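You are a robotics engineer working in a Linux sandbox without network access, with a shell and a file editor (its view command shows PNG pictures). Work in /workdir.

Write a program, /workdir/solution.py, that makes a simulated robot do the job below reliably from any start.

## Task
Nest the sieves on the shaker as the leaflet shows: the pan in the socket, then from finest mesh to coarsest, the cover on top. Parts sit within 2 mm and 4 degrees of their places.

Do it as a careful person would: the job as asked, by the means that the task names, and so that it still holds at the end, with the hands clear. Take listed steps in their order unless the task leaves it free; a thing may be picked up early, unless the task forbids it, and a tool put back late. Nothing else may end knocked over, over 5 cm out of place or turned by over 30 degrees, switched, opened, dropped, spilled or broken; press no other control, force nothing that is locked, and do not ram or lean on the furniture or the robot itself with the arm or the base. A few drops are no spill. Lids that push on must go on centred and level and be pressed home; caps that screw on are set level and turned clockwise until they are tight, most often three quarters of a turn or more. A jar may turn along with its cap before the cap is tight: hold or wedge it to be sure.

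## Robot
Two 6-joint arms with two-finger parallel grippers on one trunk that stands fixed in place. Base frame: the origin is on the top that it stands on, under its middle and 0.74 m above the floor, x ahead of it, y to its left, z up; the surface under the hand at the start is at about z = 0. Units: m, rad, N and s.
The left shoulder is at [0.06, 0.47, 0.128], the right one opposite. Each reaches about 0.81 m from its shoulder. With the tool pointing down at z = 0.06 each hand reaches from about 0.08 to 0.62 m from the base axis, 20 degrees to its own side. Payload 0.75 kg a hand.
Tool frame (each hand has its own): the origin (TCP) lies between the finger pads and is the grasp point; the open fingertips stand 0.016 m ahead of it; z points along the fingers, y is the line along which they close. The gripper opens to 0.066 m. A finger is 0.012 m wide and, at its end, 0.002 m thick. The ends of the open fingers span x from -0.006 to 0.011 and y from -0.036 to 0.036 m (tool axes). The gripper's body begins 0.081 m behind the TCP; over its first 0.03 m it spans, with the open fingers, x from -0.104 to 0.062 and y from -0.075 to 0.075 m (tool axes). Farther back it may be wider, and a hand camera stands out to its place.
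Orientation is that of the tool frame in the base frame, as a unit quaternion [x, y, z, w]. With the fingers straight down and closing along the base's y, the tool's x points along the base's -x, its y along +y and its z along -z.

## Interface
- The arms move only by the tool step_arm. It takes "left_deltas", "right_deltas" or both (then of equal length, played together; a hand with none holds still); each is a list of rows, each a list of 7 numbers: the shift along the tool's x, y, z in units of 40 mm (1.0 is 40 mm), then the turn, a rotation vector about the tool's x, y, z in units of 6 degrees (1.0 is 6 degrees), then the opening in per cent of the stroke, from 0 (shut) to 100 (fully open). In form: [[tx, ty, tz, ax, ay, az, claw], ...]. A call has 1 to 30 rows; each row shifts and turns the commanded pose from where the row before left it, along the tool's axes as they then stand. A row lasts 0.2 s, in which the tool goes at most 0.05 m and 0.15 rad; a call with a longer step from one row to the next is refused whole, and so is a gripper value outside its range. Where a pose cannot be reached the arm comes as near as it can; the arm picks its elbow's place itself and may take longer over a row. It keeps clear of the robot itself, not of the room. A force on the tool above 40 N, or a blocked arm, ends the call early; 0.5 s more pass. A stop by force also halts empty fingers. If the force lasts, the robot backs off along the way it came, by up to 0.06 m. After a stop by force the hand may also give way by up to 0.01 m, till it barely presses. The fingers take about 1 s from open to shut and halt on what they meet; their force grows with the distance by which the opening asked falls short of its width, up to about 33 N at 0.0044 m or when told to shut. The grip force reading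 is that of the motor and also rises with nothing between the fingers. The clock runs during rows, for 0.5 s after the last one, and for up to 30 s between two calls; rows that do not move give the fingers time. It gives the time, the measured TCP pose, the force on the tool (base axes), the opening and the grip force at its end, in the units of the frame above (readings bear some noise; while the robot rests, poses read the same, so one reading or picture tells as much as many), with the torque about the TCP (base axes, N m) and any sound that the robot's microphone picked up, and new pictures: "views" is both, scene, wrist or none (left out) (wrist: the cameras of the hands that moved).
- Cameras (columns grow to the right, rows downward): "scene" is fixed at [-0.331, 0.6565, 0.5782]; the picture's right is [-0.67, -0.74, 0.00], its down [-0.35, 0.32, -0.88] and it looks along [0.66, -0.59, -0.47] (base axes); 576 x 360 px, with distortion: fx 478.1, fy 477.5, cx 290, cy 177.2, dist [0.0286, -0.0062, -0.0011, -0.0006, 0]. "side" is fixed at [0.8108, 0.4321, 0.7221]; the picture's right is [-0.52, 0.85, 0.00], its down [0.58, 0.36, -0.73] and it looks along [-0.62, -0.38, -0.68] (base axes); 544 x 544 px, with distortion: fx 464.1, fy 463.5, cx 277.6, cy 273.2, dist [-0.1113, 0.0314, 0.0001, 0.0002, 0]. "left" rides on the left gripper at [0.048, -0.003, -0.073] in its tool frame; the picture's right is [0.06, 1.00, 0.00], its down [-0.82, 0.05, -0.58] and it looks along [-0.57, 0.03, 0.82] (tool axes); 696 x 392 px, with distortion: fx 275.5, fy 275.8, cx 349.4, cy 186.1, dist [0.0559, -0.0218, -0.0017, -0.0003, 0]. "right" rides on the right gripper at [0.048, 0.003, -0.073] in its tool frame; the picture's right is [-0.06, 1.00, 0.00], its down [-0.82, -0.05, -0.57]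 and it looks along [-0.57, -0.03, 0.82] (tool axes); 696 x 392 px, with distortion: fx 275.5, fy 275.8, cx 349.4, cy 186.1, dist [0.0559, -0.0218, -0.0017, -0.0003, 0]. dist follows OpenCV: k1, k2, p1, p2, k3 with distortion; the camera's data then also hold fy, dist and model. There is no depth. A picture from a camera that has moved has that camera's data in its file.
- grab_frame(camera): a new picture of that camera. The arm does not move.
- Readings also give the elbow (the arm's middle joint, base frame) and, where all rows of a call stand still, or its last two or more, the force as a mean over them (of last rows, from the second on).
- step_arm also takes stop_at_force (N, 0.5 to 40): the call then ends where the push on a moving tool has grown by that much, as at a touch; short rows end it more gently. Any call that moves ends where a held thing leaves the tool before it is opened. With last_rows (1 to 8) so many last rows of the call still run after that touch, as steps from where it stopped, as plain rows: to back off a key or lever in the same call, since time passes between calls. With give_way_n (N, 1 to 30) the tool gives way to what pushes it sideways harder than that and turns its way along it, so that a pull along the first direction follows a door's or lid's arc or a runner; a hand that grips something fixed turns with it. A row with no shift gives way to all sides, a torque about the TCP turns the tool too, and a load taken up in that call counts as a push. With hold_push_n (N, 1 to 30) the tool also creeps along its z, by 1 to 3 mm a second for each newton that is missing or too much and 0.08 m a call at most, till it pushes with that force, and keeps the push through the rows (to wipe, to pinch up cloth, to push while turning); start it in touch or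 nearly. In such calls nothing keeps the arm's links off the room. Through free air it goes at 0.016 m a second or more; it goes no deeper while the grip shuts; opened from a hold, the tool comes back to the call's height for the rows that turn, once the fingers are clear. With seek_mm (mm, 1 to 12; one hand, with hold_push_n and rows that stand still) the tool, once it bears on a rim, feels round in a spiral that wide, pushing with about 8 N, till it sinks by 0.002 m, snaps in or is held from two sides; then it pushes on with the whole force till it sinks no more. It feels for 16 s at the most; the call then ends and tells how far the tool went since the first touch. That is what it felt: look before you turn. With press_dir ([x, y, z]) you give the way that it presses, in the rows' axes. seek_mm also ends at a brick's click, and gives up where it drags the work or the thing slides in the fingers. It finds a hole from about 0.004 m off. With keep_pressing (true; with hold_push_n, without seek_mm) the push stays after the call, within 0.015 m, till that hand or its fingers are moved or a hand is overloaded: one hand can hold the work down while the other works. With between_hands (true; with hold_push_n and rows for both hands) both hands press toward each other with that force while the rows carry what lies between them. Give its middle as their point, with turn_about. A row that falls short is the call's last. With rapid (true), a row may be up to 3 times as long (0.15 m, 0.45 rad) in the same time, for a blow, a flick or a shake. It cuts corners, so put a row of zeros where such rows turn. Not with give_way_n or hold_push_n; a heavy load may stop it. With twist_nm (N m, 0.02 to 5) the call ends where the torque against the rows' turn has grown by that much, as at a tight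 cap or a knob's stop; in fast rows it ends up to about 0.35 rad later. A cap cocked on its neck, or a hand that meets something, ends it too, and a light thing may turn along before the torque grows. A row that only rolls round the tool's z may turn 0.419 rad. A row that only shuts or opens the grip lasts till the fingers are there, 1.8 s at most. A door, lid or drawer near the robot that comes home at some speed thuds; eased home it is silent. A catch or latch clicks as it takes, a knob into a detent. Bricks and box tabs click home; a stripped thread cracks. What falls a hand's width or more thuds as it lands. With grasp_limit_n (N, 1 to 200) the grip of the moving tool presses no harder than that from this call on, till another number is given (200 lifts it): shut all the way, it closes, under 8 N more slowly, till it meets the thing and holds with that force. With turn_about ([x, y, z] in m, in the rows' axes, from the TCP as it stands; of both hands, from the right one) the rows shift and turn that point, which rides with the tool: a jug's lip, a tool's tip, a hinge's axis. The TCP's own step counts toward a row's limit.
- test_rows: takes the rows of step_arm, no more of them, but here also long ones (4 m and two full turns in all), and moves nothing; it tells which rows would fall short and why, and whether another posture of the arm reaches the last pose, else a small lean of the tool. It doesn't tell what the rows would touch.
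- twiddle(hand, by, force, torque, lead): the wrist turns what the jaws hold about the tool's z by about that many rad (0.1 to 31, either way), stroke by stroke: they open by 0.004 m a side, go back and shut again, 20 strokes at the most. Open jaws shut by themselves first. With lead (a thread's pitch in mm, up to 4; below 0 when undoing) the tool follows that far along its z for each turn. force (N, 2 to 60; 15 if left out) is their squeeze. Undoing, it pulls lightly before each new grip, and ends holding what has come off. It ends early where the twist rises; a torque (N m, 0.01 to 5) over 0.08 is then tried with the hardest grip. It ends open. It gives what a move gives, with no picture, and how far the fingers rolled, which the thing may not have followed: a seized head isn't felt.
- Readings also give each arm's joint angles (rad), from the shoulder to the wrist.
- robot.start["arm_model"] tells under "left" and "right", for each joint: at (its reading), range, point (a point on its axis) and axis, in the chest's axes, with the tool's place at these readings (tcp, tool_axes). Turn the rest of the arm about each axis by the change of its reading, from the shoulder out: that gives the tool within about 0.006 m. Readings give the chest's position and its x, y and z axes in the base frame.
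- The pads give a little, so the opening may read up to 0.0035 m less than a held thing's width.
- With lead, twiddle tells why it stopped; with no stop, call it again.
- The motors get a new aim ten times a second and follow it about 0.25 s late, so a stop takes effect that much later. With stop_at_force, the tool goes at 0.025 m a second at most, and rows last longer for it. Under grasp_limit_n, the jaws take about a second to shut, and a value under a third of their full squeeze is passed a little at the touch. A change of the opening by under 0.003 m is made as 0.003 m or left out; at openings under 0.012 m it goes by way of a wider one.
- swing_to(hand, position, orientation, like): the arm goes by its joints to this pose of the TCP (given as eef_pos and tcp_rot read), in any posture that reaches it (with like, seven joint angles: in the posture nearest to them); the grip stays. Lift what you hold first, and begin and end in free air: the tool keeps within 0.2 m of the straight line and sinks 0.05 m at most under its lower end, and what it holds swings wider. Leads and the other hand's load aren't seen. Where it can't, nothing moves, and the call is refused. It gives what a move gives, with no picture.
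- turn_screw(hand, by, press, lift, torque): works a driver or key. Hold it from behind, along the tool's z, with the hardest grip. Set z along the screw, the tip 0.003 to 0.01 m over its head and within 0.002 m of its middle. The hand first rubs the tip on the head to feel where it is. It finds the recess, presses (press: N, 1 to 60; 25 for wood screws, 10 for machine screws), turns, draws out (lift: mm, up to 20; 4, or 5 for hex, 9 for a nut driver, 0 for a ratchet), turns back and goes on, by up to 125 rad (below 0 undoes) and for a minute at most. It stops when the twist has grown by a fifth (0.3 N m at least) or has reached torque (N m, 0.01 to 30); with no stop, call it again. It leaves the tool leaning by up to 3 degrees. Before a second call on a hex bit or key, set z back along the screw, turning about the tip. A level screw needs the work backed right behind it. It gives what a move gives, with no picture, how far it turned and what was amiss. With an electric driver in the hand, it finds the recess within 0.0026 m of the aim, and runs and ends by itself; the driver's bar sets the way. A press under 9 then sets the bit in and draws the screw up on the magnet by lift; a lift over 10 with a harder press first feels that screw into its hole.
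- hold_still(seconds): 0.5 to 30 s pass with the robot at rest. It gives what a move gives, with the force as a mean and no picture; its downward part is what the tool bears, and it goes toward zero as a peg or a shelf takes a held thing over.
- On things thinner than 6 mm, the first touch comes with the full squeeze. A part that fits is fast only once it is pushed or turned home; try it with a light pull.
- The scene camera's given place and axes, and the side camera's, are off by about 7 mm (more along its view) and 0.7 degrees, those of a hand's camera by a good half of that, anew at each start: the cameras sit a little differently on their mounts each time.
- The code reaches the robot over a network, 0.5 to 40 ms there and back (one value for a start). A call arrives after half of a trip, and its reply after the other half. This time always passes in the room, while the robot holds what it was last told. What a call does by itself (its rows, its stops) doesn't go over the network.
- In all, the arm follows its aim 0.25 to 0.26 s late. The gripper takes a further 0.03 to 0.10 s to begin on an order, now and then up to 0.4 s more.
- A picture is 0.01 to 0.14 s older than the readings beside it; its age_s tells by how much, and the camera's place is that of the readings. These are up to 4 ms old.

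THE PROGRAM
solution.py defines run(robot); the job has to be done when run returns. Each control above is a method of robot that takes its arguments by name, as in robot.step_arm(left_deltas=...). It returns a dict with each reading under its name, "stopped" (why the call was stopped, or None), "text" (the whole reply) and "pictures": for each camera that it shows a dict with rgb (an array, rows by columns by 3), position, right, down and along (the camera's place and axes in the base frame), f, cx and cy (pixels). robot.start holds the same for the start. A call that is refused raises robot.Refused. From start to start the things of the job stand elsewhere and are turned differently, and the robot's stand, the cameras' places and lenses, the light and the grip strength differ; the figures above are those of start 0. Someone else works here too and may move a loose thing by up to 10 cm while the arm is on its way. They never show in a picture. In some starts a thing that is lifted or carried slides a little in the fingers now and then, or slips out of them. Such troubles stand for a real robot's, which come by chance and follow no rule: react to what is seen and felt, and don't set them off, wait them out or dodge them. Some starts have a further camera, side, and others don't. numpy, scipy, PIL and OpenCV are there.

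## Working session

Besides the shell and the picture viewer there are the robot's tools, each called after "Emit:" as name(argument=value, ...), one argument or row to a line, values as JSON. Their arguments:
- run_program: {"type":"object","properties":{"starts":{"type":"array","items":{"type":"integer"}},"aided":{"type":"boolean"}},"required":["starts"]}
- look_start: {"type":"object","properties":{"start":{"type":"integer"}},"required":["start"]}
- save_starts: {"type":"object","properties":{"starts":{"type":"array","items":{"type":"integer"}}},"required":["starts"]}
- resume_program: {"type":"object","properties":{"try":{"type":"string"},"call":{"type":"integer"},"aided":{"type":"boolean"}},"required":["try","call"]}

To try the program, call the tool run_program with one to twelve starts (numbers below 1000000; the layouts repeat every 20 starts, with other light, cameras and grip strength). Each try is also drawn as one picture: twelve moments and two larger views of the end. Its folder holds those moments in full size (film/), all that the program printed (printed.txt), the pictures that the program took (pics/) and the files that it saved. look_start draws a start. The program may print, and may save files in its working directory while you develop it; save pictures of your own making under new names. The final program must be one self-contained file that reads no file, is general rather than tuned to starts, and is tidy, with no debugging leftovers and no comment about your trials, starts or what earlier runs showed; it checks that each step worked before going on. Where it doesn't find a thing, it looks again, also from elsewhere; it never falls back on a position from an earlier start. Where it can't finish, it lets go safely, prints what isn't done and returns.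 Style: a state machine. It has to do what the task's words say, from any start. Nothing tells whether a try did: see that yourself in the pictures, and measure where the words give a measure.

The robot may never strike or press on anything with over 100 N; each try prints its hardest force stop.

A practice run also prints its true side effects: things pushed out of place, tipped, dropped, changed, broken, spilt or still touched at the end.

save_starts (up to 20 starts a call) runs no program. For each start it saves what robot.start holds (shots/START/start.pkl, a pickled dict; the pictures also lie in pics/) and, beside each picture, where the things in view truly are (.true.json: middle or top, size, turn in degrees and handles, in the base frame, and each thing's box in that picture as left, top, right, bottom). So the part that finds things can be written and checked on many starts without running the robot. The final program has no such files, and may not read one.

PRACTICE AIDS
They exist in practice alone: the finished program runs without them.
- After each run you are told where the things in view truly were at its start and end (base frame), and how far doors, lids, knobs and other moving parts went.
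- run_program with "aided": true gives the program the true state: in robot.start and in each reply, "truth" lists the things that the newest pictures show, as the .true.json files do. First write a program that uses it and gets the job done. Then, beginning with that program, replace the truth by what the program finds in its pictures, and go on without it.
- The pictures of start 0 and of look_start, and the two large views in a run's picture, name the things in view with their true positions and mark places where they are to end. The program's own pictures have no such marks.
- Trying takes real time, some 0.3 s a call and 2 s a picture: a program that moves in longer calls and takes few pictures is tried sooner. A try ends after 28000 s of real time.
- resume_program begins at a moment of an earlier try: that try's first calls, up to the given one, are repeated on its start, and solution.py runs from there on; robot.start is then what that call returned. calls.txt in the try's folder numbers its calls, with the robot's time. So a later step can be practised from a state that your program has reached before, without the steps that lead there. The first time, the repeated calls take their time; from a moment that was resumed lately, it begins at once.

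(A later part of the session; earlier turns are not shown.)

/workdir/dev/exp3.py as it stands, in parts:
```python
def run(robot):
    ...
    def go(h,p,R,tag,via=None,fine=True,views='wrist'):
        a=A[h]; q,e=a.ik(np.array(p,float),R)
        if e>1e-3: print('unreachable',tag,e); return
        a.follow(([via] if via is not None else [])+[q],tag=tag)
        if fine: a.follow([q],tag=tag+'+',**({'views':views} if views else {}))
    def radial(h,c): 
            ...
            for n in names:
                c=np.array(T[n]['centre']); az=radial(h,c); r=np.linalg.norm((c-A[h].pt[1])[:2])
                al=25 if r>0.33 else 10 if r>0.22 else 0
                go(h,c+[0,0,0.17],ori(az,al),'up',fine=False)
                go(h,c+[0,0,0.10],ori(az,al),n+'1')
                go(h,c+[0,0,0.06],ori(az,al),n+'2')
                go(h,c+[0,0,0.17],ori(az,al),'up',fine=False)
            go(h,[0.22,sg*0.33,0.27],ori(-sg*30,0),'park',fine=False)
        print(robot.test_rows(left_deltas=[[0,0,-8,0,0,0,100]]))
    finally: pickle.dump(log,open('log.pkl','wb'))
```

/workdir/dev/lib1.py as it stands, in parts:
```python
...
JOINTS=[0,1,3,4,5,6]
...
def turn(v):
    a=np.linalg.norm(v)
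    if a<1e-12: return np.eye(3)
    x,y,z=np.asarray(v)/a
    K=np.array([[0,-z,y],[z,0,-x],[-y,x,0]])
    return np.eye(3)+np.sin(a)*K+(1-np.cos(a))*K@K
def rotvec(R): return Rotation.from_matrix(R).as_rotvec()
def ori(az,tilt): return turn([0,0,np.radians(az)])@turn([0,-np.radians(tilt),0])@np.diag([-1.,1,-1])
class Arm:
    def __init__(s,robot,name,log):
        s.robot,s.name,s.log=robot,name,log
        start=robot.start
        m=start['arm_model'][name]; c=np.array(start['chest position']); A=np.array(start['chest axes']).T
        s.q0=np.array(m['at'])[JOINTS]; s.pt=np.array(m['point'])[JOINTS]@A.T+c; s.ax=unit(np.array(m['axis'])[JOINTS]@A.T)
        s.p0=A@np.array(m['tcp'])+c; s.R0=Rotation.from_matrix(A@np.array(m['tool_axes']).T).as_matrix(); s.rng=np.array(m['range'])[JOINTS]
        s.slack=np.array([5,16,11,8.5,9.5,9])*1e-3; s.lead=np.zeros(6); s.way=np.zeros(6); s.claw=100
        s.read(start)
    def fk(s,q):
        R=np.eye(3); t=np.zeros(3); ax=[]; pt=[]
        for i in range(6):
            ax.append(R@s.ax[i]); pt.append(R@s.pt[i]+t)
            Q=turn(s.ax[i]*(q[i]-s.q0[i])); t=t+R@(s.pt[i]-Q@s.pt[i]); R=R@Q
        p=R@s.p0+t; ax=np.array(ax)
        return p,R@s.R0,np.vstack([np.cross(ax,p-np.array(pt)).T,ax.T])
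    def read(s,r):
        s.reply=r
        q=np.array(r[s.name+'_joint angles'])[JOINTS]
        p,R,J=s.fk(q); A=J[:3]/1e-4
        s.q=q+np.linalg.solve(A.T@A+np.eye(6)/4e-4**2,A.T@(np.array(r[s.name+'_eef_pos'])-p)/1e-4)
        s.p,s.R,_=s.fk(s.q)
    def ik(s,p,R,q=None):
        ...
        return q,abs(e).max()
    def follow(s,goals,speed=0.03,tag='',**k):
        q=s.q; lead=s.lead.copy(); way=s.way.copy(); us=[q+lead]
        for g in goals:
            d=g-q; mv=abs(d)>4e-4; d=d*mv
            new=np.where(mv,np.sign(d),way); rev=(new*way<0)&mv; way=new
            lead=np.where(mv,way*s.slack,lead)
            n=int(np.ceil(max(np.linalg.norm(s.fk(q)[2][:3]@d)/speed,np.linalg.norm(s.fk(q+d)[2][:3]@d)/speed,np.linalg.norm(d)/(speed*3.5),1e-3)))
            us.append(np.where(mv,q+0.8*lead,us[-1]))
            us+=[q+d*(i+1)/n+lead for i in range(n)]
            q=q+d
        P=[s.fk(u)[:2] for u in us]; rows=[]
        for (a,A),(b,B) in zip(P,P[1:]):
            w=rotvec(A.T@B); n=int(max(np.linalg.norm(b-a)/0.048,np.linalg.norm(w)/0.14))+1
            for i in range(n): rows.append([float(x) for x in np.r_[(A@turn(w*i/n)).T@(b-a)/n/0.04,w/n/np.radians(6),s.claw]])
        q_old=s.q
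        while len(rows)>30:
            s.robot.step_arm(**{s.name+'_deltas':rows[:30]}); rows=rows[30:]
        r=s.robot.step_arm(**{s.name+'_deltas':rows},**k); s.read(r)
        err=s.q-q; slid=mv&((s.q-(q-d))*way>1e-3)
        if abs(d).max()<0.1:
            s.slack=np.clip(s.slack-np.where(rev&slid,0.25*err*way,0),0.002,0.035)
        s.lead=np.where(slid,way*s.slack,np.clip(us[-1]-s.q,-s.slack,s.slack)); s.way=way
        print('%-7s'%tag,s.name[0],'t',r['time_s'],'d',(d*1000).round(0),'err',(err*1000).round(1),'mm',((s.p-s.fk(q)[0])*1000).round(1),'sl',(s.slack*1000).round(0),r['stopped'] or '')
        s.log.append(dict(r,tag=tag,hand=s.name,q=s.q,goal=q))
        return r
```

Emit:
run_program(
  starts=[1],
)

```text
start 1: the program ran to its end; ended at 105 s after 71 calls; force stops 0; side effects: none; picture: runs/005_start1/film.png
truly, at the start (base frame, m): sieve shaker middle [0.301, -0.048, 0.042], turned -86.0 degrees; receiver pan middle [0.246, -0.306, 0.026], turned -81.0 degrees; purple test sieve middle [0.314, 0.205, 0.026], turned -92.0 degrees; blue test sieve middle [0.271, -0.192, 0.026], turned -158.0 degrees; green test sieve middle [0.303, 0.293, 0.026], turned -71.0 degrees; yellow test sieve middle [0.186, -0.221, 0.026], turned -142.0 degrees; orange test sieve middle [0.311, 0.118, 0.026], turned -92.0 degrees; red test sieve middle [0.212, 0.228, 0.026], turned 94.0 degrees; black test sieve middle [0.343, -0.321, 0.026], turned -45.0 degrees; sieve cover middle [0.225, 0.12, 0.024], turned -92.0 degrees; sieve nest leaflet middle [0.527, 0.187, 0.133], turned -94.0 degrees; wide sieve board middle [0.271, 0.207, 0.005], turned -92.0 degrees; short sieve board middle [0.282, -0.255, 0.005], turned -81.0 degrees
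truly, at the end (base frame, m): sieve shaker middle [0.301, -0.048, 0.042], turned -86.0 degrees; receiver pan middle [0.246, -0.306, 0.026], turned -81.0 degrees; purple test sieve middle [0.314, 0.205, 0.026], turned -92.0 degrees; blue test sieve middle [0.271, -0.192, 0.026], turned -158.0 degrees; green test sieve middle [0.303, 0.293, 0.026], turned -71.0 degrees; yellow test sieve middle [0.186, -0.221, 0.026], turned -142.0 degrees; orange test sieve middle [0.311, 0.118, 0.026], turned -92.0 degrees; red test sieve middle [0.212, 0.228, 0.026], turned 94.0 degrees; black test sieve middle [0.343, -0.321, 0.026], turned -45.0 degrees; sieve cover middle [0.225, 0.12, 0.024], turned -92.0 degrees; sieve nest leaflet middle [0.527, 0.187, 0.133], turned -94.0 degrees; wide sieve board middle [0.271, 0.207, 0.005], turned -92.0 degrees; short sieve board middle [0.282, -0.255, 0.005], turned -81.0 degrees
] dq [ 3.4 -0.4  5.5  4.8 -7.2  0. ] q-u [-1.  -8.8 -2.3 -9.9  2.3  0. ]
step3    du [ 4.  4.  4.  4. -4.  4.] dq [ 1.9 -0.2  0.7 13.  -1.4  3. ] q-u [ -3.1 -13.   -5.6  -1.    4.9  -1. ]
step3    du [ 4.  4.  4.  4. -4.  4.] dq [  5.2   0.7  10.4   0.  -12.    2. ] q-u [ -2.  -16.4   0.7  -4.9  -3.1  -3. ]
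step3    du [ 4.  4.  4.  4. -4.  4.] dq [ 4.3  0.6  3.6  3.5 -3.8  3. ] q-u [ -1.6 -19.7   0.4  -5.5  -2.9  -4. ]
step3    du [ 4.  4.  4.  4. -4.  4.] dq [ 0.9  6.4  4.6 10.6 -3.8  0. ] q-u [ -4.7 -17.3   0.9   1.2  -2.6  -8. ]
step3    du [-4. -4. -4. -4.  4. -4.] dq [ 1.8 -0.6  0.5 -7.1  7.5  6. ] q-u [  1.  -13.9   5.4  -1.9   0.9   2. ]
step3    du [-4. -4. -4. -4.  4. -4.] dq [-2.7  0.4 -0.2 -3.5  0.7 -2. ] q-u [ 2.3 -9.5  9.2 -1.5 -2.4  4. ]
step3    du [-4. -4. -4. -4.  4. -4.] dq [-3.4 -0.2 -5.7 -9.1  6.3 -4. ] q-u [ 2.9 -5.7  7.4 -6.6 -0.2  4. ]
step3    du [-4. -4. -4. -4.  4. -4.] dq [-3.5 -0.4 -5.6  0.2  6.7 -3. ] q-u [ 3.4 -2.1  5.8 -2.4  2.6  5. ]
step3    du [-4. -4. -4. -4.  4. -4.] dq [-7.3  0.3 -0.8 -0.1  0.  -7. ] q-u [ 0.2  2.2  9.   1.5 -1.4  2. ]
step3    du [-4. -4. -4. -4.  4. -4.] dq [-0.4 -0.3 -0.1 -7.1  0.1  0. ] q-u [ 3.8  5.9 12.9 -1.6 -5.4  6. ]
step3    du [-4. -4. -4. -4.  4. -4.] dq [-6.8  0.4 -8.8 -4.9 12.  -5. ] q-u [ 1.  10.3  8.2 -2.6  2.7  5. ]
step3    du [-4. -4. -4. -4.  4. -4.] dq [-5.  -1.1 -1.5 -5.  -2.  -4. ] q-u [-0.  13.2 10.7 -3.6 -3.3  5. ]
step3    du [-4. -4. -4. -4.  4. -4.] dq [-4.2  0.3 -1.6 -0.4  4.2 -3. ] q-u [-0.2 17.5 13.1 -0.  -3.2  6. ]
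step3    du [-4. -4. -4. -4.  4. -4.] dq [-1.5 -1.9 -5.6 -6.8  4.9 -2. ] q-u [ 2.3 19.6 11.4 -2.8 -2.3  8. ]
step3    du [-4. -4. -4. -4.  4. -4.] dq [-3.3 -2.  -7.  -2.8  7.  -4. ] q-u [ 2.9 21.6  8.4 -1.6  0.7  8. ]
joint0   du [120.   0.   0.   0.   0.   0.] dq [117.5  -4.   -2.   -5.8  -7.   -0. ] q-u [ 0.4 17.5  6.4 -7.4 -6.3  8. ]
joint0   du [-120.    0.    0.    0.    0.    0.] dq [-121.2   -1.7    1.9    8.6    3.2  -10. ] q-u [-0.8 15.8  8.2  1.2 -3.1 -2. ]
joint1   du [  0. 120.   0.   0.   0.   0.] dq [-0.1 84.2  0.3 -0.  -1.3 -0. ] q-u [ -0.9 -20.    8.5   1.1  -4.4  -2. ]
joint1   du [   0. -120.    0.    0.    0.    0.] dq [ -0.2 -82.   -2.   -0.1   5.   -2. ] q-u [-1.1 18.   6.5  1.   0.6 -4. ]
joint2   du [  0.   0. 120.   0.   0.   0.] dq [  0.4  -1.8 114.1   0.1  -3.6  -0. ] q-u [-0.7 16.3  0.6  1.2 -3.1 -4. ]
joint2   du [   0.    0. -120.    0.    0.    0.] dq [   0.3   -0.  -108.    -2.9    0.     7. ] q-u [-0.4 16.3 12.6 -1.7 -3.   3. ]
```

```bash
cd /workdir; cut -c1-220 runs/005_start1/printed.txt | sed 's/  */ /g'
```

```text
[[-1. -0.0021 -0.0087]
 [-0.0021 1. -0.009 ]
 [ 0.0087 -0.009 -0.9999]] [ 0.3397 -0.1005 0.2656]
dither du [0. 0. 0. 0. 0. 0.] dq [ 0.2 8.4 1.6 -0.3 -3. -2. ] q-u [ 0.2 8.4 1.6 -0.3 -3. -2. ]
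[[-0.9999 -0.0043 -0.0127]
 [-0.0041 0.9999 -0.0148]
 [ 0.0127 -0.0148 -0.9998]] [ 0.3406 -0.0992 0.2612]
dither du [0. 0. 0. 0. 0. 0.] dq [-0.8 -2.6 -4.7 3.1 4.4 -0. ] q-u [-0.6 5.8 -3. 2.7 1.4 -2. ]
[[-0.9999 -0.0044 -0.0133]
 [-0.0042 0.9999 -0.0108]
 [ 0.0133 -0.0108 -0.9999]] [ 0.34 -0.0997 0.2637]
go du [ 127. -363. 809. -3. -894. -918.] dq [ 124.2 -349.4 810.1 -11.6 -892.5 -913. ] q-u [-3.7 19.8 -1.6 -5.5 2.7 3. ]
dither du [0. 0. 0. 0. 0. 0.] dq [ 5.5 -20.7 8.6 -0.2 -6.7 4. ] q-u [ 1.8 -0.9 7.1 -5.6 -4. 7. ]
dither du [0. 0. 0. 0. 0. 0.] dq [ 0.3 0.8 -2. 3.7 -0.2 1. ] q-u [ 2. -0.2 5. -1.9 -4.3 8. ]
big30 du [-100. -100. -100. -100. 100. -100.] dq [-101.5 -88.4 -83.6 -94.4 97. -106. ] q-u [ 0.5 11.4 21.4 3.6 -7.2 2. ]
rest du [0. 0. 0. 0. 0. 0.] dq [-1.2 0.3 -0.2 -0.5 1.7 -2. ] q-u [-0.7 11.7 21.2 3.2 -5.5 0. ]
big30 du [ 100. 100. 100. 100. -100. 100.] dq [ 91.2 59.4 91.4 95.1 -95.9 89. ] q-u [ -9.5 -28.9 12.6 -1.8 -1.4 -11. ]
rest du [0. 0. 0. 0. 0. 0.] dq [ 2.1 2.1 1.3 1. -1.8 2. ] q-u [ -7.5 -26.9 13.9 -0.7 -3.2 -9. ]
big60 du [-100. -100. -100. -100. 100. -100.] dq [-87. -65.1 -88.6 -99.3 93.3 -77. ] q-u [ 5.6 8. 25.3 -0.1 -9.8 14. ]
rest du [0. 0. 0. 0. 0. 0.] dq [-0. -0. -0.5 -1.6 1.6 -2. ] q-u [ 5.5 8. 24.8 -1.7 -8.2 12. ]
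big60 du [ 100. 100. 100. 100. -100. 100.] dq [ 92.4 75.1 71.6 93.1 -88.3 91. ] q-u [ -2.1 -16.9 -3.6 -8.6 3.5 3. ]
rest du [0. 0. 0. 0. 0. 0.] dq [0.3 1.7 0.3 0.1 0.3 2. ] q-u [ -1.8 -15.2 -3.3 -8.5 3.8 5. ]
big120 du [-100. -100. -100. -100. 100. -100.] dq [-98. -72. -75.9 -89. 87.7 -98. ] q-u [ 0.2 12.8 20.8 2.5 -8.4 7. ]
rest du [0. 0. 0. 0. 0. 0.] dq [ 0.2 0.2 -1. -3.9 0.6 -2. ] q-u [ 0.4 13.1 19.9 -1.4 -7.8 5. ]
big120 du [ 100. 100. 100. 100. -100. 100.] dq [100.8 68.6 78.5 86.5 -89.6 105. ] q-u [ 1.2 -18.4 -1.7 -14.9 2.6 10. ]
rest du [0. 0. 0. 0. 0. 0.] dq [ 0. 0.3 3.1 6. -2.1 -0. ] q-u [ 1.2 -18.1 1.4 -8.9 0.6 10. ]
big101 du [-100. -100. -100. -100. 100. -100.] dq [-100.2 -64.5 -90.9 -88.1 97.8 -110. ] q-u [ 1. 17.4 10.5 3.1 -1.6 0. ]
rest du [0. 0. 0. 0. 0. 0.] dq [-0.6 -0.1 -0.1 0.5 -0.1 -0. ] q-u [ 0.3 17.3 10.4 3.6 -1.6 0. ]
big101 du [ 100. 100. 100. 100. -100. 100.] dq [ 99. 64.2 87.5 87.6 -96. 101. ] q-u [ -0.6 -18.6 -2.1 -8.8 2.4 1. ]
rest du [0. 0. 0. 0. 0. 0.] dq [0. 0. 0. 0. 0. 0.] q-u [ -0.6 -18.6 -2.1 -8.8 2.4 1. ]
step1 du [ 4. 4. 4. 4. -4. 4.] dq [ 3.9 0.6 9.2 5.3 -8.4 4. ] q-u [ -0.7 -21.9 3. -7.5 -2.1 1. ]
step1 du [ 4. 4. 4. 4. -4. 4.] dq [ 1.7 4.5 3.7 7.9 -4. 2. ] q-u [ -3. -21.4 2.8 -3.6 -2.1 -1. ]
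step1 du [ 4. 4. 4. 4. -4. 4.] dq [ 7.5 3.8 6.6 0.2 -7.6 8. ] q-u [ 0.5 -21.6 5.4 -7.4 -5.6 3. ]
step1 du [ 4. 4. 4. 4. -4. 4.] dq [ 0.8 6.9 3.9 10.6 -4.4 0. ] q-u [ -2.7 -18.7 5.2 -0.8 -6. -1. ]
step1 du [ 4. 4. 4. 4. -4. 4.] dq [ 5.4 2. 5. 0.1 -3.7 4. ] q-u [ -1.3 -20.7 6.2 -4.7 -5.7 -1. ]
step1 du [ 4. 4. 4. 4. -4. 4.] dq [ 3.7 1.3 6.9 2.9 -8.8 3. ] q-u [ -1.6 -23.4 9.1 -5.8 -10.5 -2. ]
step1 du [ 4. 4. 4. 4. -4. 4.] dq [ 6.7 10.3 0.5 -0.1 5.2 6. ] q-u [ 1.1 -17. 5.6 -9.9 -1.3 0. ]
step1 du [ 4. 4. 4. 4. -4. 4.] dq [ 2.9 1.7 0.7 7. -7. 10. ] q-u [ -0. -19.4 2.4 -6.9 -4.3 6. ]
step1 du [ 4. 4. 4. 4. -4. 4.] dq [ 5.7 3.6 7.4 2.3 -8.6 4. ] q-u [ 1.7 -19.7 5.7 -8.7 -9. 6. ]
step1 du [ 4. 4. 4. 4. -4. 4.] dq [ 1.6 5.4 0. 3.9 -0.1 0. ] q-u [ -0.7 -18.4 1.7 -8.8 -5.1 2. ]
step1 du [ 4. 4. 4. 4. -4. 4.] dq [ 2.1 6.1 2.2 8. -3.3 1. ] q-u [ -2.6 -16.2 -0. -4.8 -4.3 -1. ]
step1 du [-4. -4. -4. -4. 4. -4.] dq [ 0.1 -0.9 1.2 -5. 4.8 -0. ] q-u [ 1.5 -13.2 5.1 -5.7 -3.6 3. ]
step1 du [-4. -4. -4. -4. 4. -4.] dq [-0.2 0. -0.2 -3.1 1.9 0. ] q-u [ 5.4 -9.1 9. -4.8 -5.7 7. ]
step1 du [-4. -4. -4. -4. 4. -4.] dq [-8.5 0.2 -1. 0.2 5.6 -7. ] q-u [ 0.9 -5. 12. -0.6 -4. 4. ]
step1 du [-4. -4. -4. -4. 4. -4.] dq [-2.9 0.6 -3.9 -2.3 3.8 -3. ] q-u [ 2. -0.4 12.1 1.1 -4.2 5. ]
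step1 du [-4. -4. -4. -4. 4. -4.] dq [-2.4 -0.5 -3.1 -6.8 3.1 -2. ] q-u [ 3.6 3.1 13. -1.7 -5.1 7. ]
step1 du [-4. -4. -4. -4. 4. -4.] dq [-4.6 -0.1 -8.7 -5.2 7.2 -3. ] q-u [ 3.1 7. 8.2 -2.9 -1.9 8. ]
step1 du [-4. -4. -4. -4. 4. -4.] dq [-4.5 -0.3 -6.1 -6.8 8.4 -4. ] q-u [ 2.5 10.7 6.1 -5.7 2.5 8. ]
step1 du [-4. -4. -4. -4. 4. -4.] dq [-5. 0.2 -1.7 -4. 0.1 -5. ] q-u [ 1.5 14.9 8.4 -5.7 -1.4 7. ]
step1 du [-4. -4. -4. -4. 4. -4.] dq [-5.5 0. -6.5 -0.2 2.3 -5. ] q-u [ 0. 19. 5.9 -1.9 -3.1 6. ]
step1 du [-4. -4. -4. -4. 4. -4.] dq [-1.7 -2.9 0.3 -4.9 1.2 -2. ] q-u [ 2.3 20.1 10.3 -2.8 -5.9 8. ]
step1 du [-4. -4. -4. -4. 4. -4.] dq [-4.3 -4.5 -1.2 -2.1 6.3 -4. ] q-u [ 2. 19.6 13. -0.9 -3.6 8. ]
step3 du [ 4. 4. 4. 4. -4. 4.] dq [ 2.2 -0.1 -1.4 -2.9 -1.2 2. ] q-u [ 0.2 15.5 7.7 -7.8 -0.8 6. ]
step3 du [ 4. 4. 4. 4. -4. 4.] dq [ 1.7 -0.4 0.5 6.9 -3.5 2. ] q-u [-2. 11.1 4.2 -4.9 -0.3 4. ]
step3 du [ 4. 4. 4. 4. -4. 4.] dq [ 5.4 0.7 1.3 0.1 -7.1 5. ] q-u [-0.7 7.7 1.5 -8.8 -3.3 5. ]
step3 du [ 4. 4. 4. 4. -4. 4.] dq [ 0.7 -0.2 6.8 7.2 -5.1 -0. ] q-u [-4. 3.5 4.2 -5.6 -4.4 1. ]
step3 du [ 4. 4. 4. 4. -4. 4.] dq [ 8.1 0.3 0.5 -2.3 0.2 9. ] q-u [ 0.1 -0.1 0.7 -11.9 -0.2 6. ]
step3 du [ 4. 4. 4. 4. -4. 4.] dq [ 3.5 -0.2 -0.5 5.2 1.7 2. ] q-u [ -0.4 -4.3 -3.8 -10.7 5.5 4. ]
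step3 du [ 4. 4. 4. 4. -4. 4.] dq [ 3.4 -0.4 5.5 4.8 -7.2 0. ] q-u [-1. -8.8 -2.3 -9.9 2.3 0. ]
step3 du [ 4. 4. 4. 4. -4. 4.] dq [ 1.9 -0.2 0.7 13. -1.4 3. ] q-u [ -3.1 -13. -5.6 -1. 4.9 -1. ]
step3 du [ 4. 4. 4. 4. -4. 4.] dq [ 5.2 0.7 10.4 0. -12. 2. ] q-u [ -2. -16.4 0.7 -4.9 -3.1 -3. ]
step3 du [ 4. 4. 4. 4. -4. 4.] dq [ 4.3 0.6 3.6 3.5 -3.8 3. ] q-u [ -1.6 -19.7 0.4 -5.5 -2.9 -4. ]
step3 du [ 4. 4. 4. 4. -4. 4.] dq [ 0.9 6.4 4.6 10.6 -3.8 0. ] q-u [ -4.7 -17.3 0.9 1.2 -2.6 -8. ]
step3 du [-4. -4. -4. -4. 4. -4.] dq [ 1.8 -0.6 0.5 -7.1 7.5 6. ] q-u [ 1. -13.9 5.4 -1.9 0.9 2. ]
step3 du [-4. -4. -4. -4. 4. -4.] dq [-2.7 0.4 -0.2 -3.5 0.7 -2. ] q-u [ 2.3 -9.5 9.2 -1.5 -2.4 4. ]
step3 du [-4. -4. -4. -4. 4. -4.] dq [-3.4 -0.2 -5.7 -9.1 6.3 -4. ] q-u [ 2.9 -5.7 7.4 -6.6 -0.2 4. ]
step3 du [-4. -4. -4. -4. 4. -4.] dq [-3.5 -0.4 -5.6 0.2 6.7 -3. ] q-u [ 3.4 -2.1 5.8 -2.4 2.6 5. ]
step3 du [-4. -4. -4. -4. 4. -4.] dq [-7.3 0.3 -0.8 -0.1 0. -7. ] q-u [ 0.2 2.2 9. 1.5 -1.4 2. ]
step3 du [-4. -4. -4. -4. 4. -4.] dq [-0.4 -0.3 -0.1 -7.1 0.1 0. ] q-u [ 3.8 5.9 12.9 -1.6 -5.4 6. ]
step3 du [-4. -4. -4. -4. 4. -4.] dq [-6.8 0.4 -8.8 -4.9 12. -5. ] q-u [ 1. 10.3 8.2 -2.6 2.7 5. ]
step3 du [-4. -4. -4. -4. 4. -4.] dq [-5. -1.1 -1.5 -5. -2. -4. ] q-u [-0. 13.2 10.7 -3.6 -3.3 5. ]
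step3 du [-4. -4. -4. -4. 4. -4.] dq [-4.2 0.3 -1.6 -0.4 4.2 -3. ] q-u [-0.2 17.5 13.1 -0. -3.2 6. ]
step3 du [-4. -4. -4. -4. 4. -4.] dq [-1.5 -1.9 -5.6 -6.8 4.9 -2. ] q-u [ 2.3 19.6 11.4 -2.8 -2.3 8. ]
step3 du [-4. -4. -4. -4. 4. -4.] dq [-3.3 -2. -7. -2.8 7. -4. ] q-u [ 2.9 21.6 8.4 -1.6 0.7 8. ]
joint0 du [120. 0. 0. 0. 0. 0.] dq [117.5 -4. -2. -5.8 -7. -0. ] q-u [ 0.4 17.5 6.4 -7.4 -6.3 8. ]
joint0 du [-120. 0. 0. 0. 0. 0.] dq [-121.2 -1.7 1.9 8.6 3.2 -10. ] q-u [-0.8 15.8 8.2 1.2 -3.1 -2. ]
joint1 du [ 0. 120. 0. 0. 0. 0.] dq [-0.1 84.2 0.3 -0. -1.3 -0. ] q-u [ -0.9 -20. 8.5 1.1 -4.4 -2. ]
joint1 du [ 0. -120. 0. 0. 0. 0.] dq [ -0.2 -82. -2. -0.1 5. -2. ] q-u [-1.1 18. 6.5 1. 0.6 -4. ]
joint2 du [ 0. 0. 120. 0. 0. 0.] dq [ 0.4 -1.8 114.1 0.1 -3.6 -0. ] q-u [-0.7 16.3 0.6 1.2 -3.1 -4. ]
joint2 du [ 0. 0. -120. 0. 0. 0.] dq [ 0.3 -0. -108. -2.9 0. 7. ] q-u [-0.4 16.3 12.6 -1.7 -3. 3. ]
```

```bash
cd /workdir; cat > dev/exp4.py <<'E'
def run(robot):
    log=[]
    for h in ('right',):
        a=Arm(robot,h,log)
        st={'u':a.q.copy()}
        def play(us,tag):
            P=[a.fk(u)[:2] for u in [st['u']]+list(us)]; rows=[]
            for (p,A),(b,B) in zip(P,P[1:]):
                rows.append([float(x) for x in np.r_[A.T@(b-p)/0.04,rotvec(A.T@B)/np.radians(6),100]])
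            while rows:
                r=robot.step_arm(**{h+'_deltas':rows[:30]}); rows=rows[30:]
            st['u']=us[-1]; raw=np.array(r[h+'_joint angles'])[JOINTS]
            if tag=='go': st['ref']=raw; st['u0']=us[-1]; st['p']=np.array(r[h+'_eef_pos']); st['R']=Rotation.from_quat(r[h+'_tcp_rot']).as_matrix()
            print('%-3s'%tag,'u',((st['u']-st['u0'])*1000).round(0),'q',((raw-st['ref'])*1000).round(0),'p',((r[h+'_eef_pos']-st['p'])*1000).round(1),'w',(rotvec(st['R'].T@Rotation.from_quat(r[h+'_tcp_rot']).as_matrix())*1000).round(0))
        def line(d,n,tag,ease=False):
            u=st['u']; t=np.arange(1,n+1)/n
            if ease: t=1-(1-t)**3
            play([u+np.array(d)*x for x in t],tag)
        q,e=a.ik(np.array([0.29,-0.07,0.2]),ori(60,25))
        line(q-st['u'],25,'go',True)
        for j,d,n in ((0,0.001,14),(5,0.002,12),(4,0.002,12),(2,0.002,14)):
            for i in range(n): line(np.eye(6)[j]*d,1,'j%d'%j)
            for i in range(n//2): line(-np.eye(6)[j]*d,1,'j%d'%j)
E
cat dev/lib1.py dev/exp4.py > solution.py
```

```text
(no output)
```

Emit:
run_program(
  starts=[1],
  aided=true,
)

```text
start 1: the program ran to its end; ended at 64 s after 79 calls; force stops 0; side effects: none; picture: runs/006_start1/film.png
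truly, at the start (base frame, m): sieve shaker middle [0.301, -0.048, 0.042], turned -86.0 degrees; receiver pan middle [0.246, -0.306, 0.026], turned -81.0 degrees; purple test sieve middle [0.314, 0.205, 0.026], turned -92.0 degrees; blue test sieve middle [0.271, -0.192, 0.026], turned -158.0 degrees; green test sieve middle [0.303, 0.293, 0.026], turned -71.0 degrees; yellow test sieve middle [0.186, -0.221, 0.026], turned -142.0 degrees; orange test sieve middle [0.311, 0.118, 0.026], turned -92.0 degrees; red test sieve middle [0.212, 0.228, 0.026], turned 94.0 degrees; black test sieve middle [0.343, -0.321, 0.026], turned -45.0 degrees; sieve cover middle [0.225, 0.12, 0.024], turned -92.0 degrees; sieve nest leaflet middle [0.527, 0.187, 0.133], turned -94.0 degrees; wide sieve board middle [0.271, 0.207, 0.005], turned -92.0 degrees; short sieve board middle [0.282, -0.255, 0.005], turned -81.0 degrees
truly, at the end (base frame, m): sieve shaker middle [0.301, -0.048, 0.042], turned -86.0 degrees; receiver pan middle [0.246, -0.306, 0.026], turned -81.0 degrees; purple test sieve middle [0.314, 0.205, 0.026], turned -92.0 degrees; blue test sieve middle [0.271, -0.192, 0.026], turned -158.0 degrees; green test sieve middle [0.303, 0.293, 0.026], turned -71.0 degrees; yellow test sieve middle [0.186, -0.221, 0.026], turned -142.0 degrees; orange test sieve middle [0.311, 0.118, 0.026], turned -92.0 degrees; red test sieve middle [0.212, 0.228, 0.026], turned 94.0 degrees; black test sieve middle [0.343, -0.321, 0.026], turned -45.0 degrees; sieve cover middle [0.225, 0.12, 0.024], turned -92.0 degrees; sieve nest leaflet middle [0.527, 0.187, 0.133], turned -94.0 degrees; wide sieve board middle [0.271, 0.207, 0.005], turned -92.0 degrees; short sieve board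 middle [0.282, -0.255, 0.005], turned -81.0 degrees
 [-3. 22.  1.]
j4  u [ 7.  0.  0.  0. 20. 12.] q [ 7. -1.  2.  2. 23.  7.] p [-5.2 -2.3 -1.6] w [-3. 22.  1.]
j4  u [ 7.  0.  0.  0. 18. 12.] q [ 7. -1.  2.  2. 23.  7.] p [-5.2 -2.4 -1.7] w [-4. 23.  1.]
j4  u [ 7.  0.  0.  0. 16. 12.] q [ 7. -1.  2.  2. 23.  7.] p [-5.2 -2.4 -1.7] w [-4. 23.  1.]
j4  u [ 7.  0.  0.  0. 14. 12.] q [ 7. -1.  2.  5. 20.  7.] p [-5.3 -1.4 -1.3] w [-5. 18.  1.]
j4  u [ 7.  0.  0.  0. 12. 12.] q [ 7. -1.  2.  2. 20.  7.] p [-5.1 -1.5 -1.3] w [-5. 18.  3.]
j2  u [ 7.  0.  2.  0. 12. 12.] q [ 7. -1.  2.  2. 20.  7.] p [-5.1 -1.5 -1.3] w [-5. 18.  3.]
j2  u [ 7.  0.  4.  0. 12. 12.] q [ 7. -1.  2.  2. 16.  7.] p [-4.8 -1.1 -1. ] w [-3. 15.  3.]
j2  u [ 7.  0.  6.  0. 12. 12.] q [ 7. -1.  5.  2. 14.  7.] p [-5.  -1.2 -2. ] w [-4. 16.  3.]
j2  u [ 7.  0.  8.  0. 12. 12.] q [ 7. -1.  7.  2. 13.  7.] p [-5.4 -1.7 -3.2] w [-5. 18.  3.]
j2  u [ 7.  0. 10.  0. 12. 12.] q [ 7. -1. 12.  2.  7.  7.] p [-5.5 -2.2 -4.7] w [-5. 18.  3.]
j2  u [ 7.  0. 12.  0. 12. 12.] q [ 7. -1. 14.  0. 14.  7.] p [-5.9 -3.2 -5.3] w [-2. 25.  2.]
j2  u [ 7.  0. 14.  0. 12. 12.] q [ 7. -1. 14.  0. 16.  7.] p [-6.1 -3.4 -5.4] w [-3. 27.  2.]
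j2  u [ 7.  0. 16.  0. 12. 12.] q [ 7. -1. 14.  0. 16.  7.] p [-6.1 -3.4 -5.5] w [-3. 27.  2.]
j2  u [ 7.  0. 18.  0. 12. 12.] q [ 7. -1. 18.  0. 14.  7.] p [-6.2 -4.1 -6.6] w [-2. 29.  2.]
j2  u [ 7.  0. 20.  0. 12. 12.] q [ 7. -1. 19.  0. 13.  7.] p [-6.5 -4.4 -7.4] w [-1. 30.  1.]
j2  u [ 7.  0. 22.  0. 12. 12.] q [ 7. -1. 19.  4. 13.  7.] p [-6.9 -4.2 -7.5] w [-4. 30.  5.]
j2  u [ 7.  0. 24.  0. 12. 12.] q [ 7. -1. 21.  4. 13.  7.] p [-7.  -4.3 -7.7] w [-4. 30.  5.]
j2  u [ 7.  0. 26.  0. 12. 12.] q [ 7. -1. 25.  4. 11.  7.] p [-7.4 -4.9 -9. ] w [-4. 33.  5.]
j2  u [ 7.  0. 28.  0. 12. 12.] q [ 7. -1. 26.  2. 14.  7.] p [ -7.7  -6.1 -10. ] w [-3. 38.  3.]
j2  u [ 7.  0. 26.  0. 12. 12.] q [ 7. -1. 26.  2. 14.  7.] p [ -7.6  -6.3 -10. ] w [-3. 38.  3.]
j2  u [ 7.  0. 24.  0. 12. 12.] q [ 7. -1. 26.  0. 14.  9.] p [ -7.5  -6.3 -10. ] w [-1. 39.  2.]
j2  u [ 7.  0. 22.  0. 12. 12.] q [ 7. -1. 26.  0. 14.  9.] p [ -7.6  -6.4 -10.1] w [-1. 39.  2.]
j2  u [ 7.  0. 20.  0. 12. 12.] q [ 7. -1. 26.  0. 16.  9.] p [ -7.6  -6.5 -10.1] w [-1. 39.  2.]
j2  u [ 7.  0. 18.  0. 12. 12.] q [ 7. -1. 25.  0. 18.  9.] p [-7.6 -6.5 -9.5] w [-2. 41.  3.]
j2  u [ 7.  0. 16.  0. 12. 12.] q [ 7. -1. 25.  0. 13.  9.] p [-7.  -5.6 -9.4] w [-1. 35.  2.]
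j2  u [ 7.  0. 14.  0. 12. 12.] q [ 7. -1. 23.  0. 13.  9.] p [-6.8 -5.3 -8.9] w [-1. 35.  2.]
```

```bash
cd /workdir; cut -c1-220 runs/006_start1/printed.txt | sed 's/  */ /g; s/\. / /g; s/\.]/]/g' | head -56
```

```text
go u [0 0 0 0 0 0] q [0 0 0 0 0 0] p [0 0 0] w [0 0 0]
j0 u [1 0 0 0 0 0] q [0 0 0 0 0 0] p [-0.1 0 0 ] w [0 0 0]
j0 u [2 0 0 0 0 0] q [0 0 0 0 0 0] p [-0.1 0 0 ] w [0 0 0]
j0 u [3 0 0 0 0 0] q [1 0 0 0 0 0] p [-0.7 0.4 0.1] w [-0 0 -2]
j0 u [4 0 0 0 0 0] q [1 0 0 0 0 0] p [-0.8 0.4 0.1] w [-0 0 -2]
j0 u [5 0 0 0 0 0] q [ 1 -1 0 0 0 -3] p [-0.8 0.4 0.6] w [ 0 -2 -5]
j0 u [6 0 0 0 0 0] q [ 3 -1 0 0 0 -5] p [-1.6 0.6 0.6] w [-1 -0 -7]
j0 u [7 0 0 0 0 0] q [ 5 -1 0 0 2 -5] p [-2.7 1 0.6] w [-2 0 -9]
j0 u [8 0 0 0 0 0] q [ 5 -1 0 0 2 -5] p [-2.7 1 0.6] w [-2 0 -9]
j0 u [9 0 0 0 0 0] q [ 8 -1 0 0 2 -1] p [-3.5 1.7 0.5] w [-2 0 -9]
j0 u [10 0 0 0 0 0] q [12 -1 0 -2 2 2] p [-5.1 2.2 0.5] w [-2 0 -9]
j0 u [11 0 0 0 0 0] q [12 -1 0 -2 2 2] p [-5.1 2.2 0.6] w [-2 0 -9]
j0 u [12 0 0 0 0 0] q [12 -1 0 -2 2 4] p [-5.5 2.5 0.5] w [-2 0 -9]
j0 u [13 0 0 0 0 0] q [12 -1 0 4 6 -3] p [-6.5 2.4 0.2] w [ -8 4 -14]
j0 u [14 0 0 0 0 0] q [14 -1 0 2 6 -3] p [-6.2 2.2 0.2] w [ -8 4 -15]
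j0 u [13 0 0 0 0 0] q [14 -1 0 2 6 -3] p [-6.2 2.2 0.2] w [ -8 4 -15]
j0 u [12 0 0 0 0 0] q [14 -1 0 2 6 -3] p [-6.2 2.2 0.2] w [ -8 4 -15]
j0 u [11 0 0 0 0 0] q [14 -1 0 2 6 -3] p [-6.2 2.2 0.2] w [ -8 4 -15]
j0 u [10 0 0 0 0 0] q [14 -1 0 2 6 -3] p [-6.2 2.2 0.2] w [ -8 4 -15]
j0 u [9 0 0 0 0 0] q [12 -1 0 2 6 -5] p [-5.9 1.8 0.2] w [ -5 4 -13]
j0 u [8 0 0 0 0 0] q [10 -1 0 2 6 -7] p [-5 1.6 0.1] w [ -5 4 -14]
j0 u [7 0 0 0 0 0] q [ 8 -1 0 4 6 -8] p [-4.5 1.2 0.1] w [ -5 4 -14]
j5 u [7 0 0 0 0 2] q [ 8 -1 0 -2 6 0] p [-3.8 0.9 0.2] w [ 1 4 -9]
j5 u [7 0 0 0 0 4] q [ 8 -1 0 -2 6 0] p [-3.7 0.9 0.2] w [ 1 4 -9]
j5 u [7 0 0 0 0 6] q [ 8 -1 0 -2 6 0] p [-3.7 0.9 0.2] w [ 1 4 -9]
j5 u [7 0 0 0 0 8] q [ 8 -1 0 -2 6 0] p [-3.7 0.9 0.2] w [ 1 4 -9]
j5 u [ 7 0 0 0 0 10] q [ 8 -1 0 -2 6 0] p [-3.7 0.9 0.2] w [ 1 4 -9]
j5 u [ 7 0 0 0 0 12] q [ 7 -1 0 4 6 4] p [-4.3 1.4 0.2] w [-5 4 -1]
j5 u [ 7 0 0 0 0 14] q [ 7 -1 0 4 6 4] p [-4.2 1.3 0.2] w [-5 4 -1]
j5 u [ 7 0 0 0 0 16] q [ 7 -1 0 4 6 4] p [-4.2 1.3 0.2] w [-5 4 -1]
j5 u [ 7 0 0 0 0 18] q [ 7 -1 0 4 6 4] p [-4.2 1.3 0.2] w [-5 4 -1]
j5 u [ 7 0 0 0 0 20] q [ 7 -1 0 -2 4 14] p [-3.4 0.8 0.2] w [1 2 7]
j5 u [ 7 0 0 0 0 22] q [ 8 -1 0 -2 4 14] p [-3.4 0.8 0.2] w [1 2 7]
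j5 u [ 7 0 0 0 0 24] q [ 8 -1 0 -2 4 14] p [-3.3 0.9 0.2] w [1 2 7]
j5 u [ 7 0 0 0 0 22] q [ 8 -1 0 -2 4 14] p [-3.3 0.9 0.2] w [1 2 7]
j5 u [ 7 0 0 0 0 20] q [ 8 -1 0 -2 4 14] p [-3.3 0.9 0.2] w [1 2 7]
j5 u [ 7 0 0 0 0 18] q [ 8 -1 0 -2 4 14] p [-3.3 0.9 0.2] w [1 2 7]
j5 u [ 7 0 0 0 0 16] q [ 8 -1 0 -2 4 14] p [-3.3 0.9 0.2] w [1 2 7]
j5 u [ 7 0 0 0 0 14] q [ 8 -1 0 -2 4 14] p [-3.3 0.9 0.2] w [1 2 7]
j5 u [ 7 0 0 0 0 12] q [ 8 -1 0 0 4 7] p [-3.5 1 0.2] w [-1 2 0]
j4 u [ 7 0 0 0 2 12] q [ 7 -1 0 0 4 6] p [-3.4 1.1 0.3] w [-1 2 -1]
j4 u [ 7 0 0 0 4 12] q [ 5 -1 0 4 6 4] p [-3.5 0.8 0.2] w [-5 4 1]
j4 u [ 7 0 0 0 6 12] q [ 5 -1 0 4 6 4] p [-3.5 0.8 0.2] w [-5 4 1]
j4 u [ 7 0 0 0 8 12] q [ 5 -1 0 4 6 4] p [-3.5 0.8 0.2] w [-5 4 1]
j4 u [ 7 0 0 0 10 12] q [ 7 -1 0 2 14 6] p [-4.2 -0.5 -0.4] w [-3 13 -0]
j4 u [ 7 0 0 0 12 12] q [ 7 -1 0 2 14 6] p [-4.2 -0.5 -0.4] w [-3 13 -0]
j4 u [ 7 0 0 0 14 12] q [ 7 -1 0 2 14 6] p [-4.2 -0.5 -0.4] w [-3 13 -0]
j4 u [ 7 0 0 0 16 12] q [ 7 -1 0 2 14 6] p [-4.2 -0.5 -0.4] w [-3 13 -0]
j4 u [ 7 0 0 0 18 12] q [ 7 -1 2 4 14 6] p [-4.8 -0.6 -1 ] w [-5 14 3]
j4 u [ 7 0 0 0 20 12] q [ 7 -1 2 4 21 6] p [-5.3 -1.9 -1.5] w [-5 21 1]
j4 u [ 7 0 0 0 22 12] q [ 7 -1 2 2 23 6] p [-5.2 -2.3 -1.6] w [-3 22 1]
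j4 u [ 7 0 0 0 24 12] q [ 7 -1 2 2 23 7] p [-5.2 -2.3 -1.6] w [-3 22 1]
j4 u [ 7 0 0 0 22 12] q [ 7 -1 2 2 23 7] p [-5.2 -2.3 -1.6] w [-3 22 1]
j4 u [ 7 0 0 0 20 12] q [ 7 -1 2 2 23 7] p [-5.2 -2.3 -1.6] w [-3 22 1]
j4 u [ 7 0 0 0 18 12] q [ 7 -1 2 2 23 7] p [-5.2 -2.4 -1.7] w [-4 23 1]
j4 u [ 7 0 0 0 16 12] q [ 7 -1 2 2 23 7] p [-5.2 -2.4 -1.7] w [-4 23 1]
```

```bash
cd /workdir; python3 - <<'E'
s=open('dev/lib1.py').read()
i=s.index("    def follow(")
s=s[:i]+'''    def send(s,poses,tag='',**k):
        rows=[]
        for b,B in poses:
            a,A=s.aim
            w=rotvec(A.T@B); n=int(max(np.linalg.norm(b-a)/0.045,np.linalg.norm(w)/0.13))+1
            for i in range(n): rows.append([float(x) for x in np.r_[(A@turn(w*i/n)).T@(b-a)/n/0.04,w/n/np.radians(6),s.claw]])
            s.aim=(b,B)
        while len(rows)>30:
            s.robot.step_arm(**{s.name+'_deltas':rows[:30]}); rows=rows[30:]
        r=s.robot.step_arm(**{s.name+'_deltas':rows},**k); s.read(r)
        if r['stopped']: print('STOP',r['stopped'])
        return r
    def travel(s,goals):
        u=s.ik(*s.aim,s.q)[0]; poses=[]
        for g in goals:
            d=g-u; n=int(max(np.linalg.norm(s.fk(u)[2][:3]@d)/0.025,np.linalg.norm(d)/0.1))+2
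            t=np.arange(1,n+1)/n; t=0.5*t+0.25*(1-np.cos(np.pi*t))
            poses+=[s.fk(u+d*x)[:2] for x in t]; u=g
        return s.send(poses)
    def settle(s,p,tol=0.0005,n=10):
        es=[]
        for i in range(n):
            e=p-s.p; es.append((e*1000).round(1))
            if np.linalg.norm(e*[1,1,0.4])<tol: break
            s.send([(s.aim[0]+e,s.aim[1])])
        print('settle',len(es)-1,*es)
    def look(s,tag):
        r=s.robot.grab_frame(camera=s.name)
        s.log.append(dict(s.reply,tag=tag,hand=s.name,q=s.q,pictures=r['pictures'],truth=r.get('truth'),text=r['text']))
'''
s=s.replace("        s.read(start)\n","        s.read(start); s.aim=(s.p,s.R)\n")
open('dev/lib1.py','w').write(s)
s=open('dev/exp3.py').read()
s=s.replace("""        a.follow(([via] if via is not None else [])+[q],tag=tag)
        if fine: a.follow([q],tag=tag+'+',**({'views':views} if views else {}))""","""        a.travel([q])
        if tag[-1]=='2': a.settle(np.array(p))
        if fine and views: a.look(tag)""").replace("        print(robot.test_rows(left_deltas=[[0,0,-8,0,0,0,100]]))\n","")
open('dev/exp3.py','w').write(s)
E
cat dev/lib1.py dev/exp3.py > solution.py
```

```text
(no output)
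```

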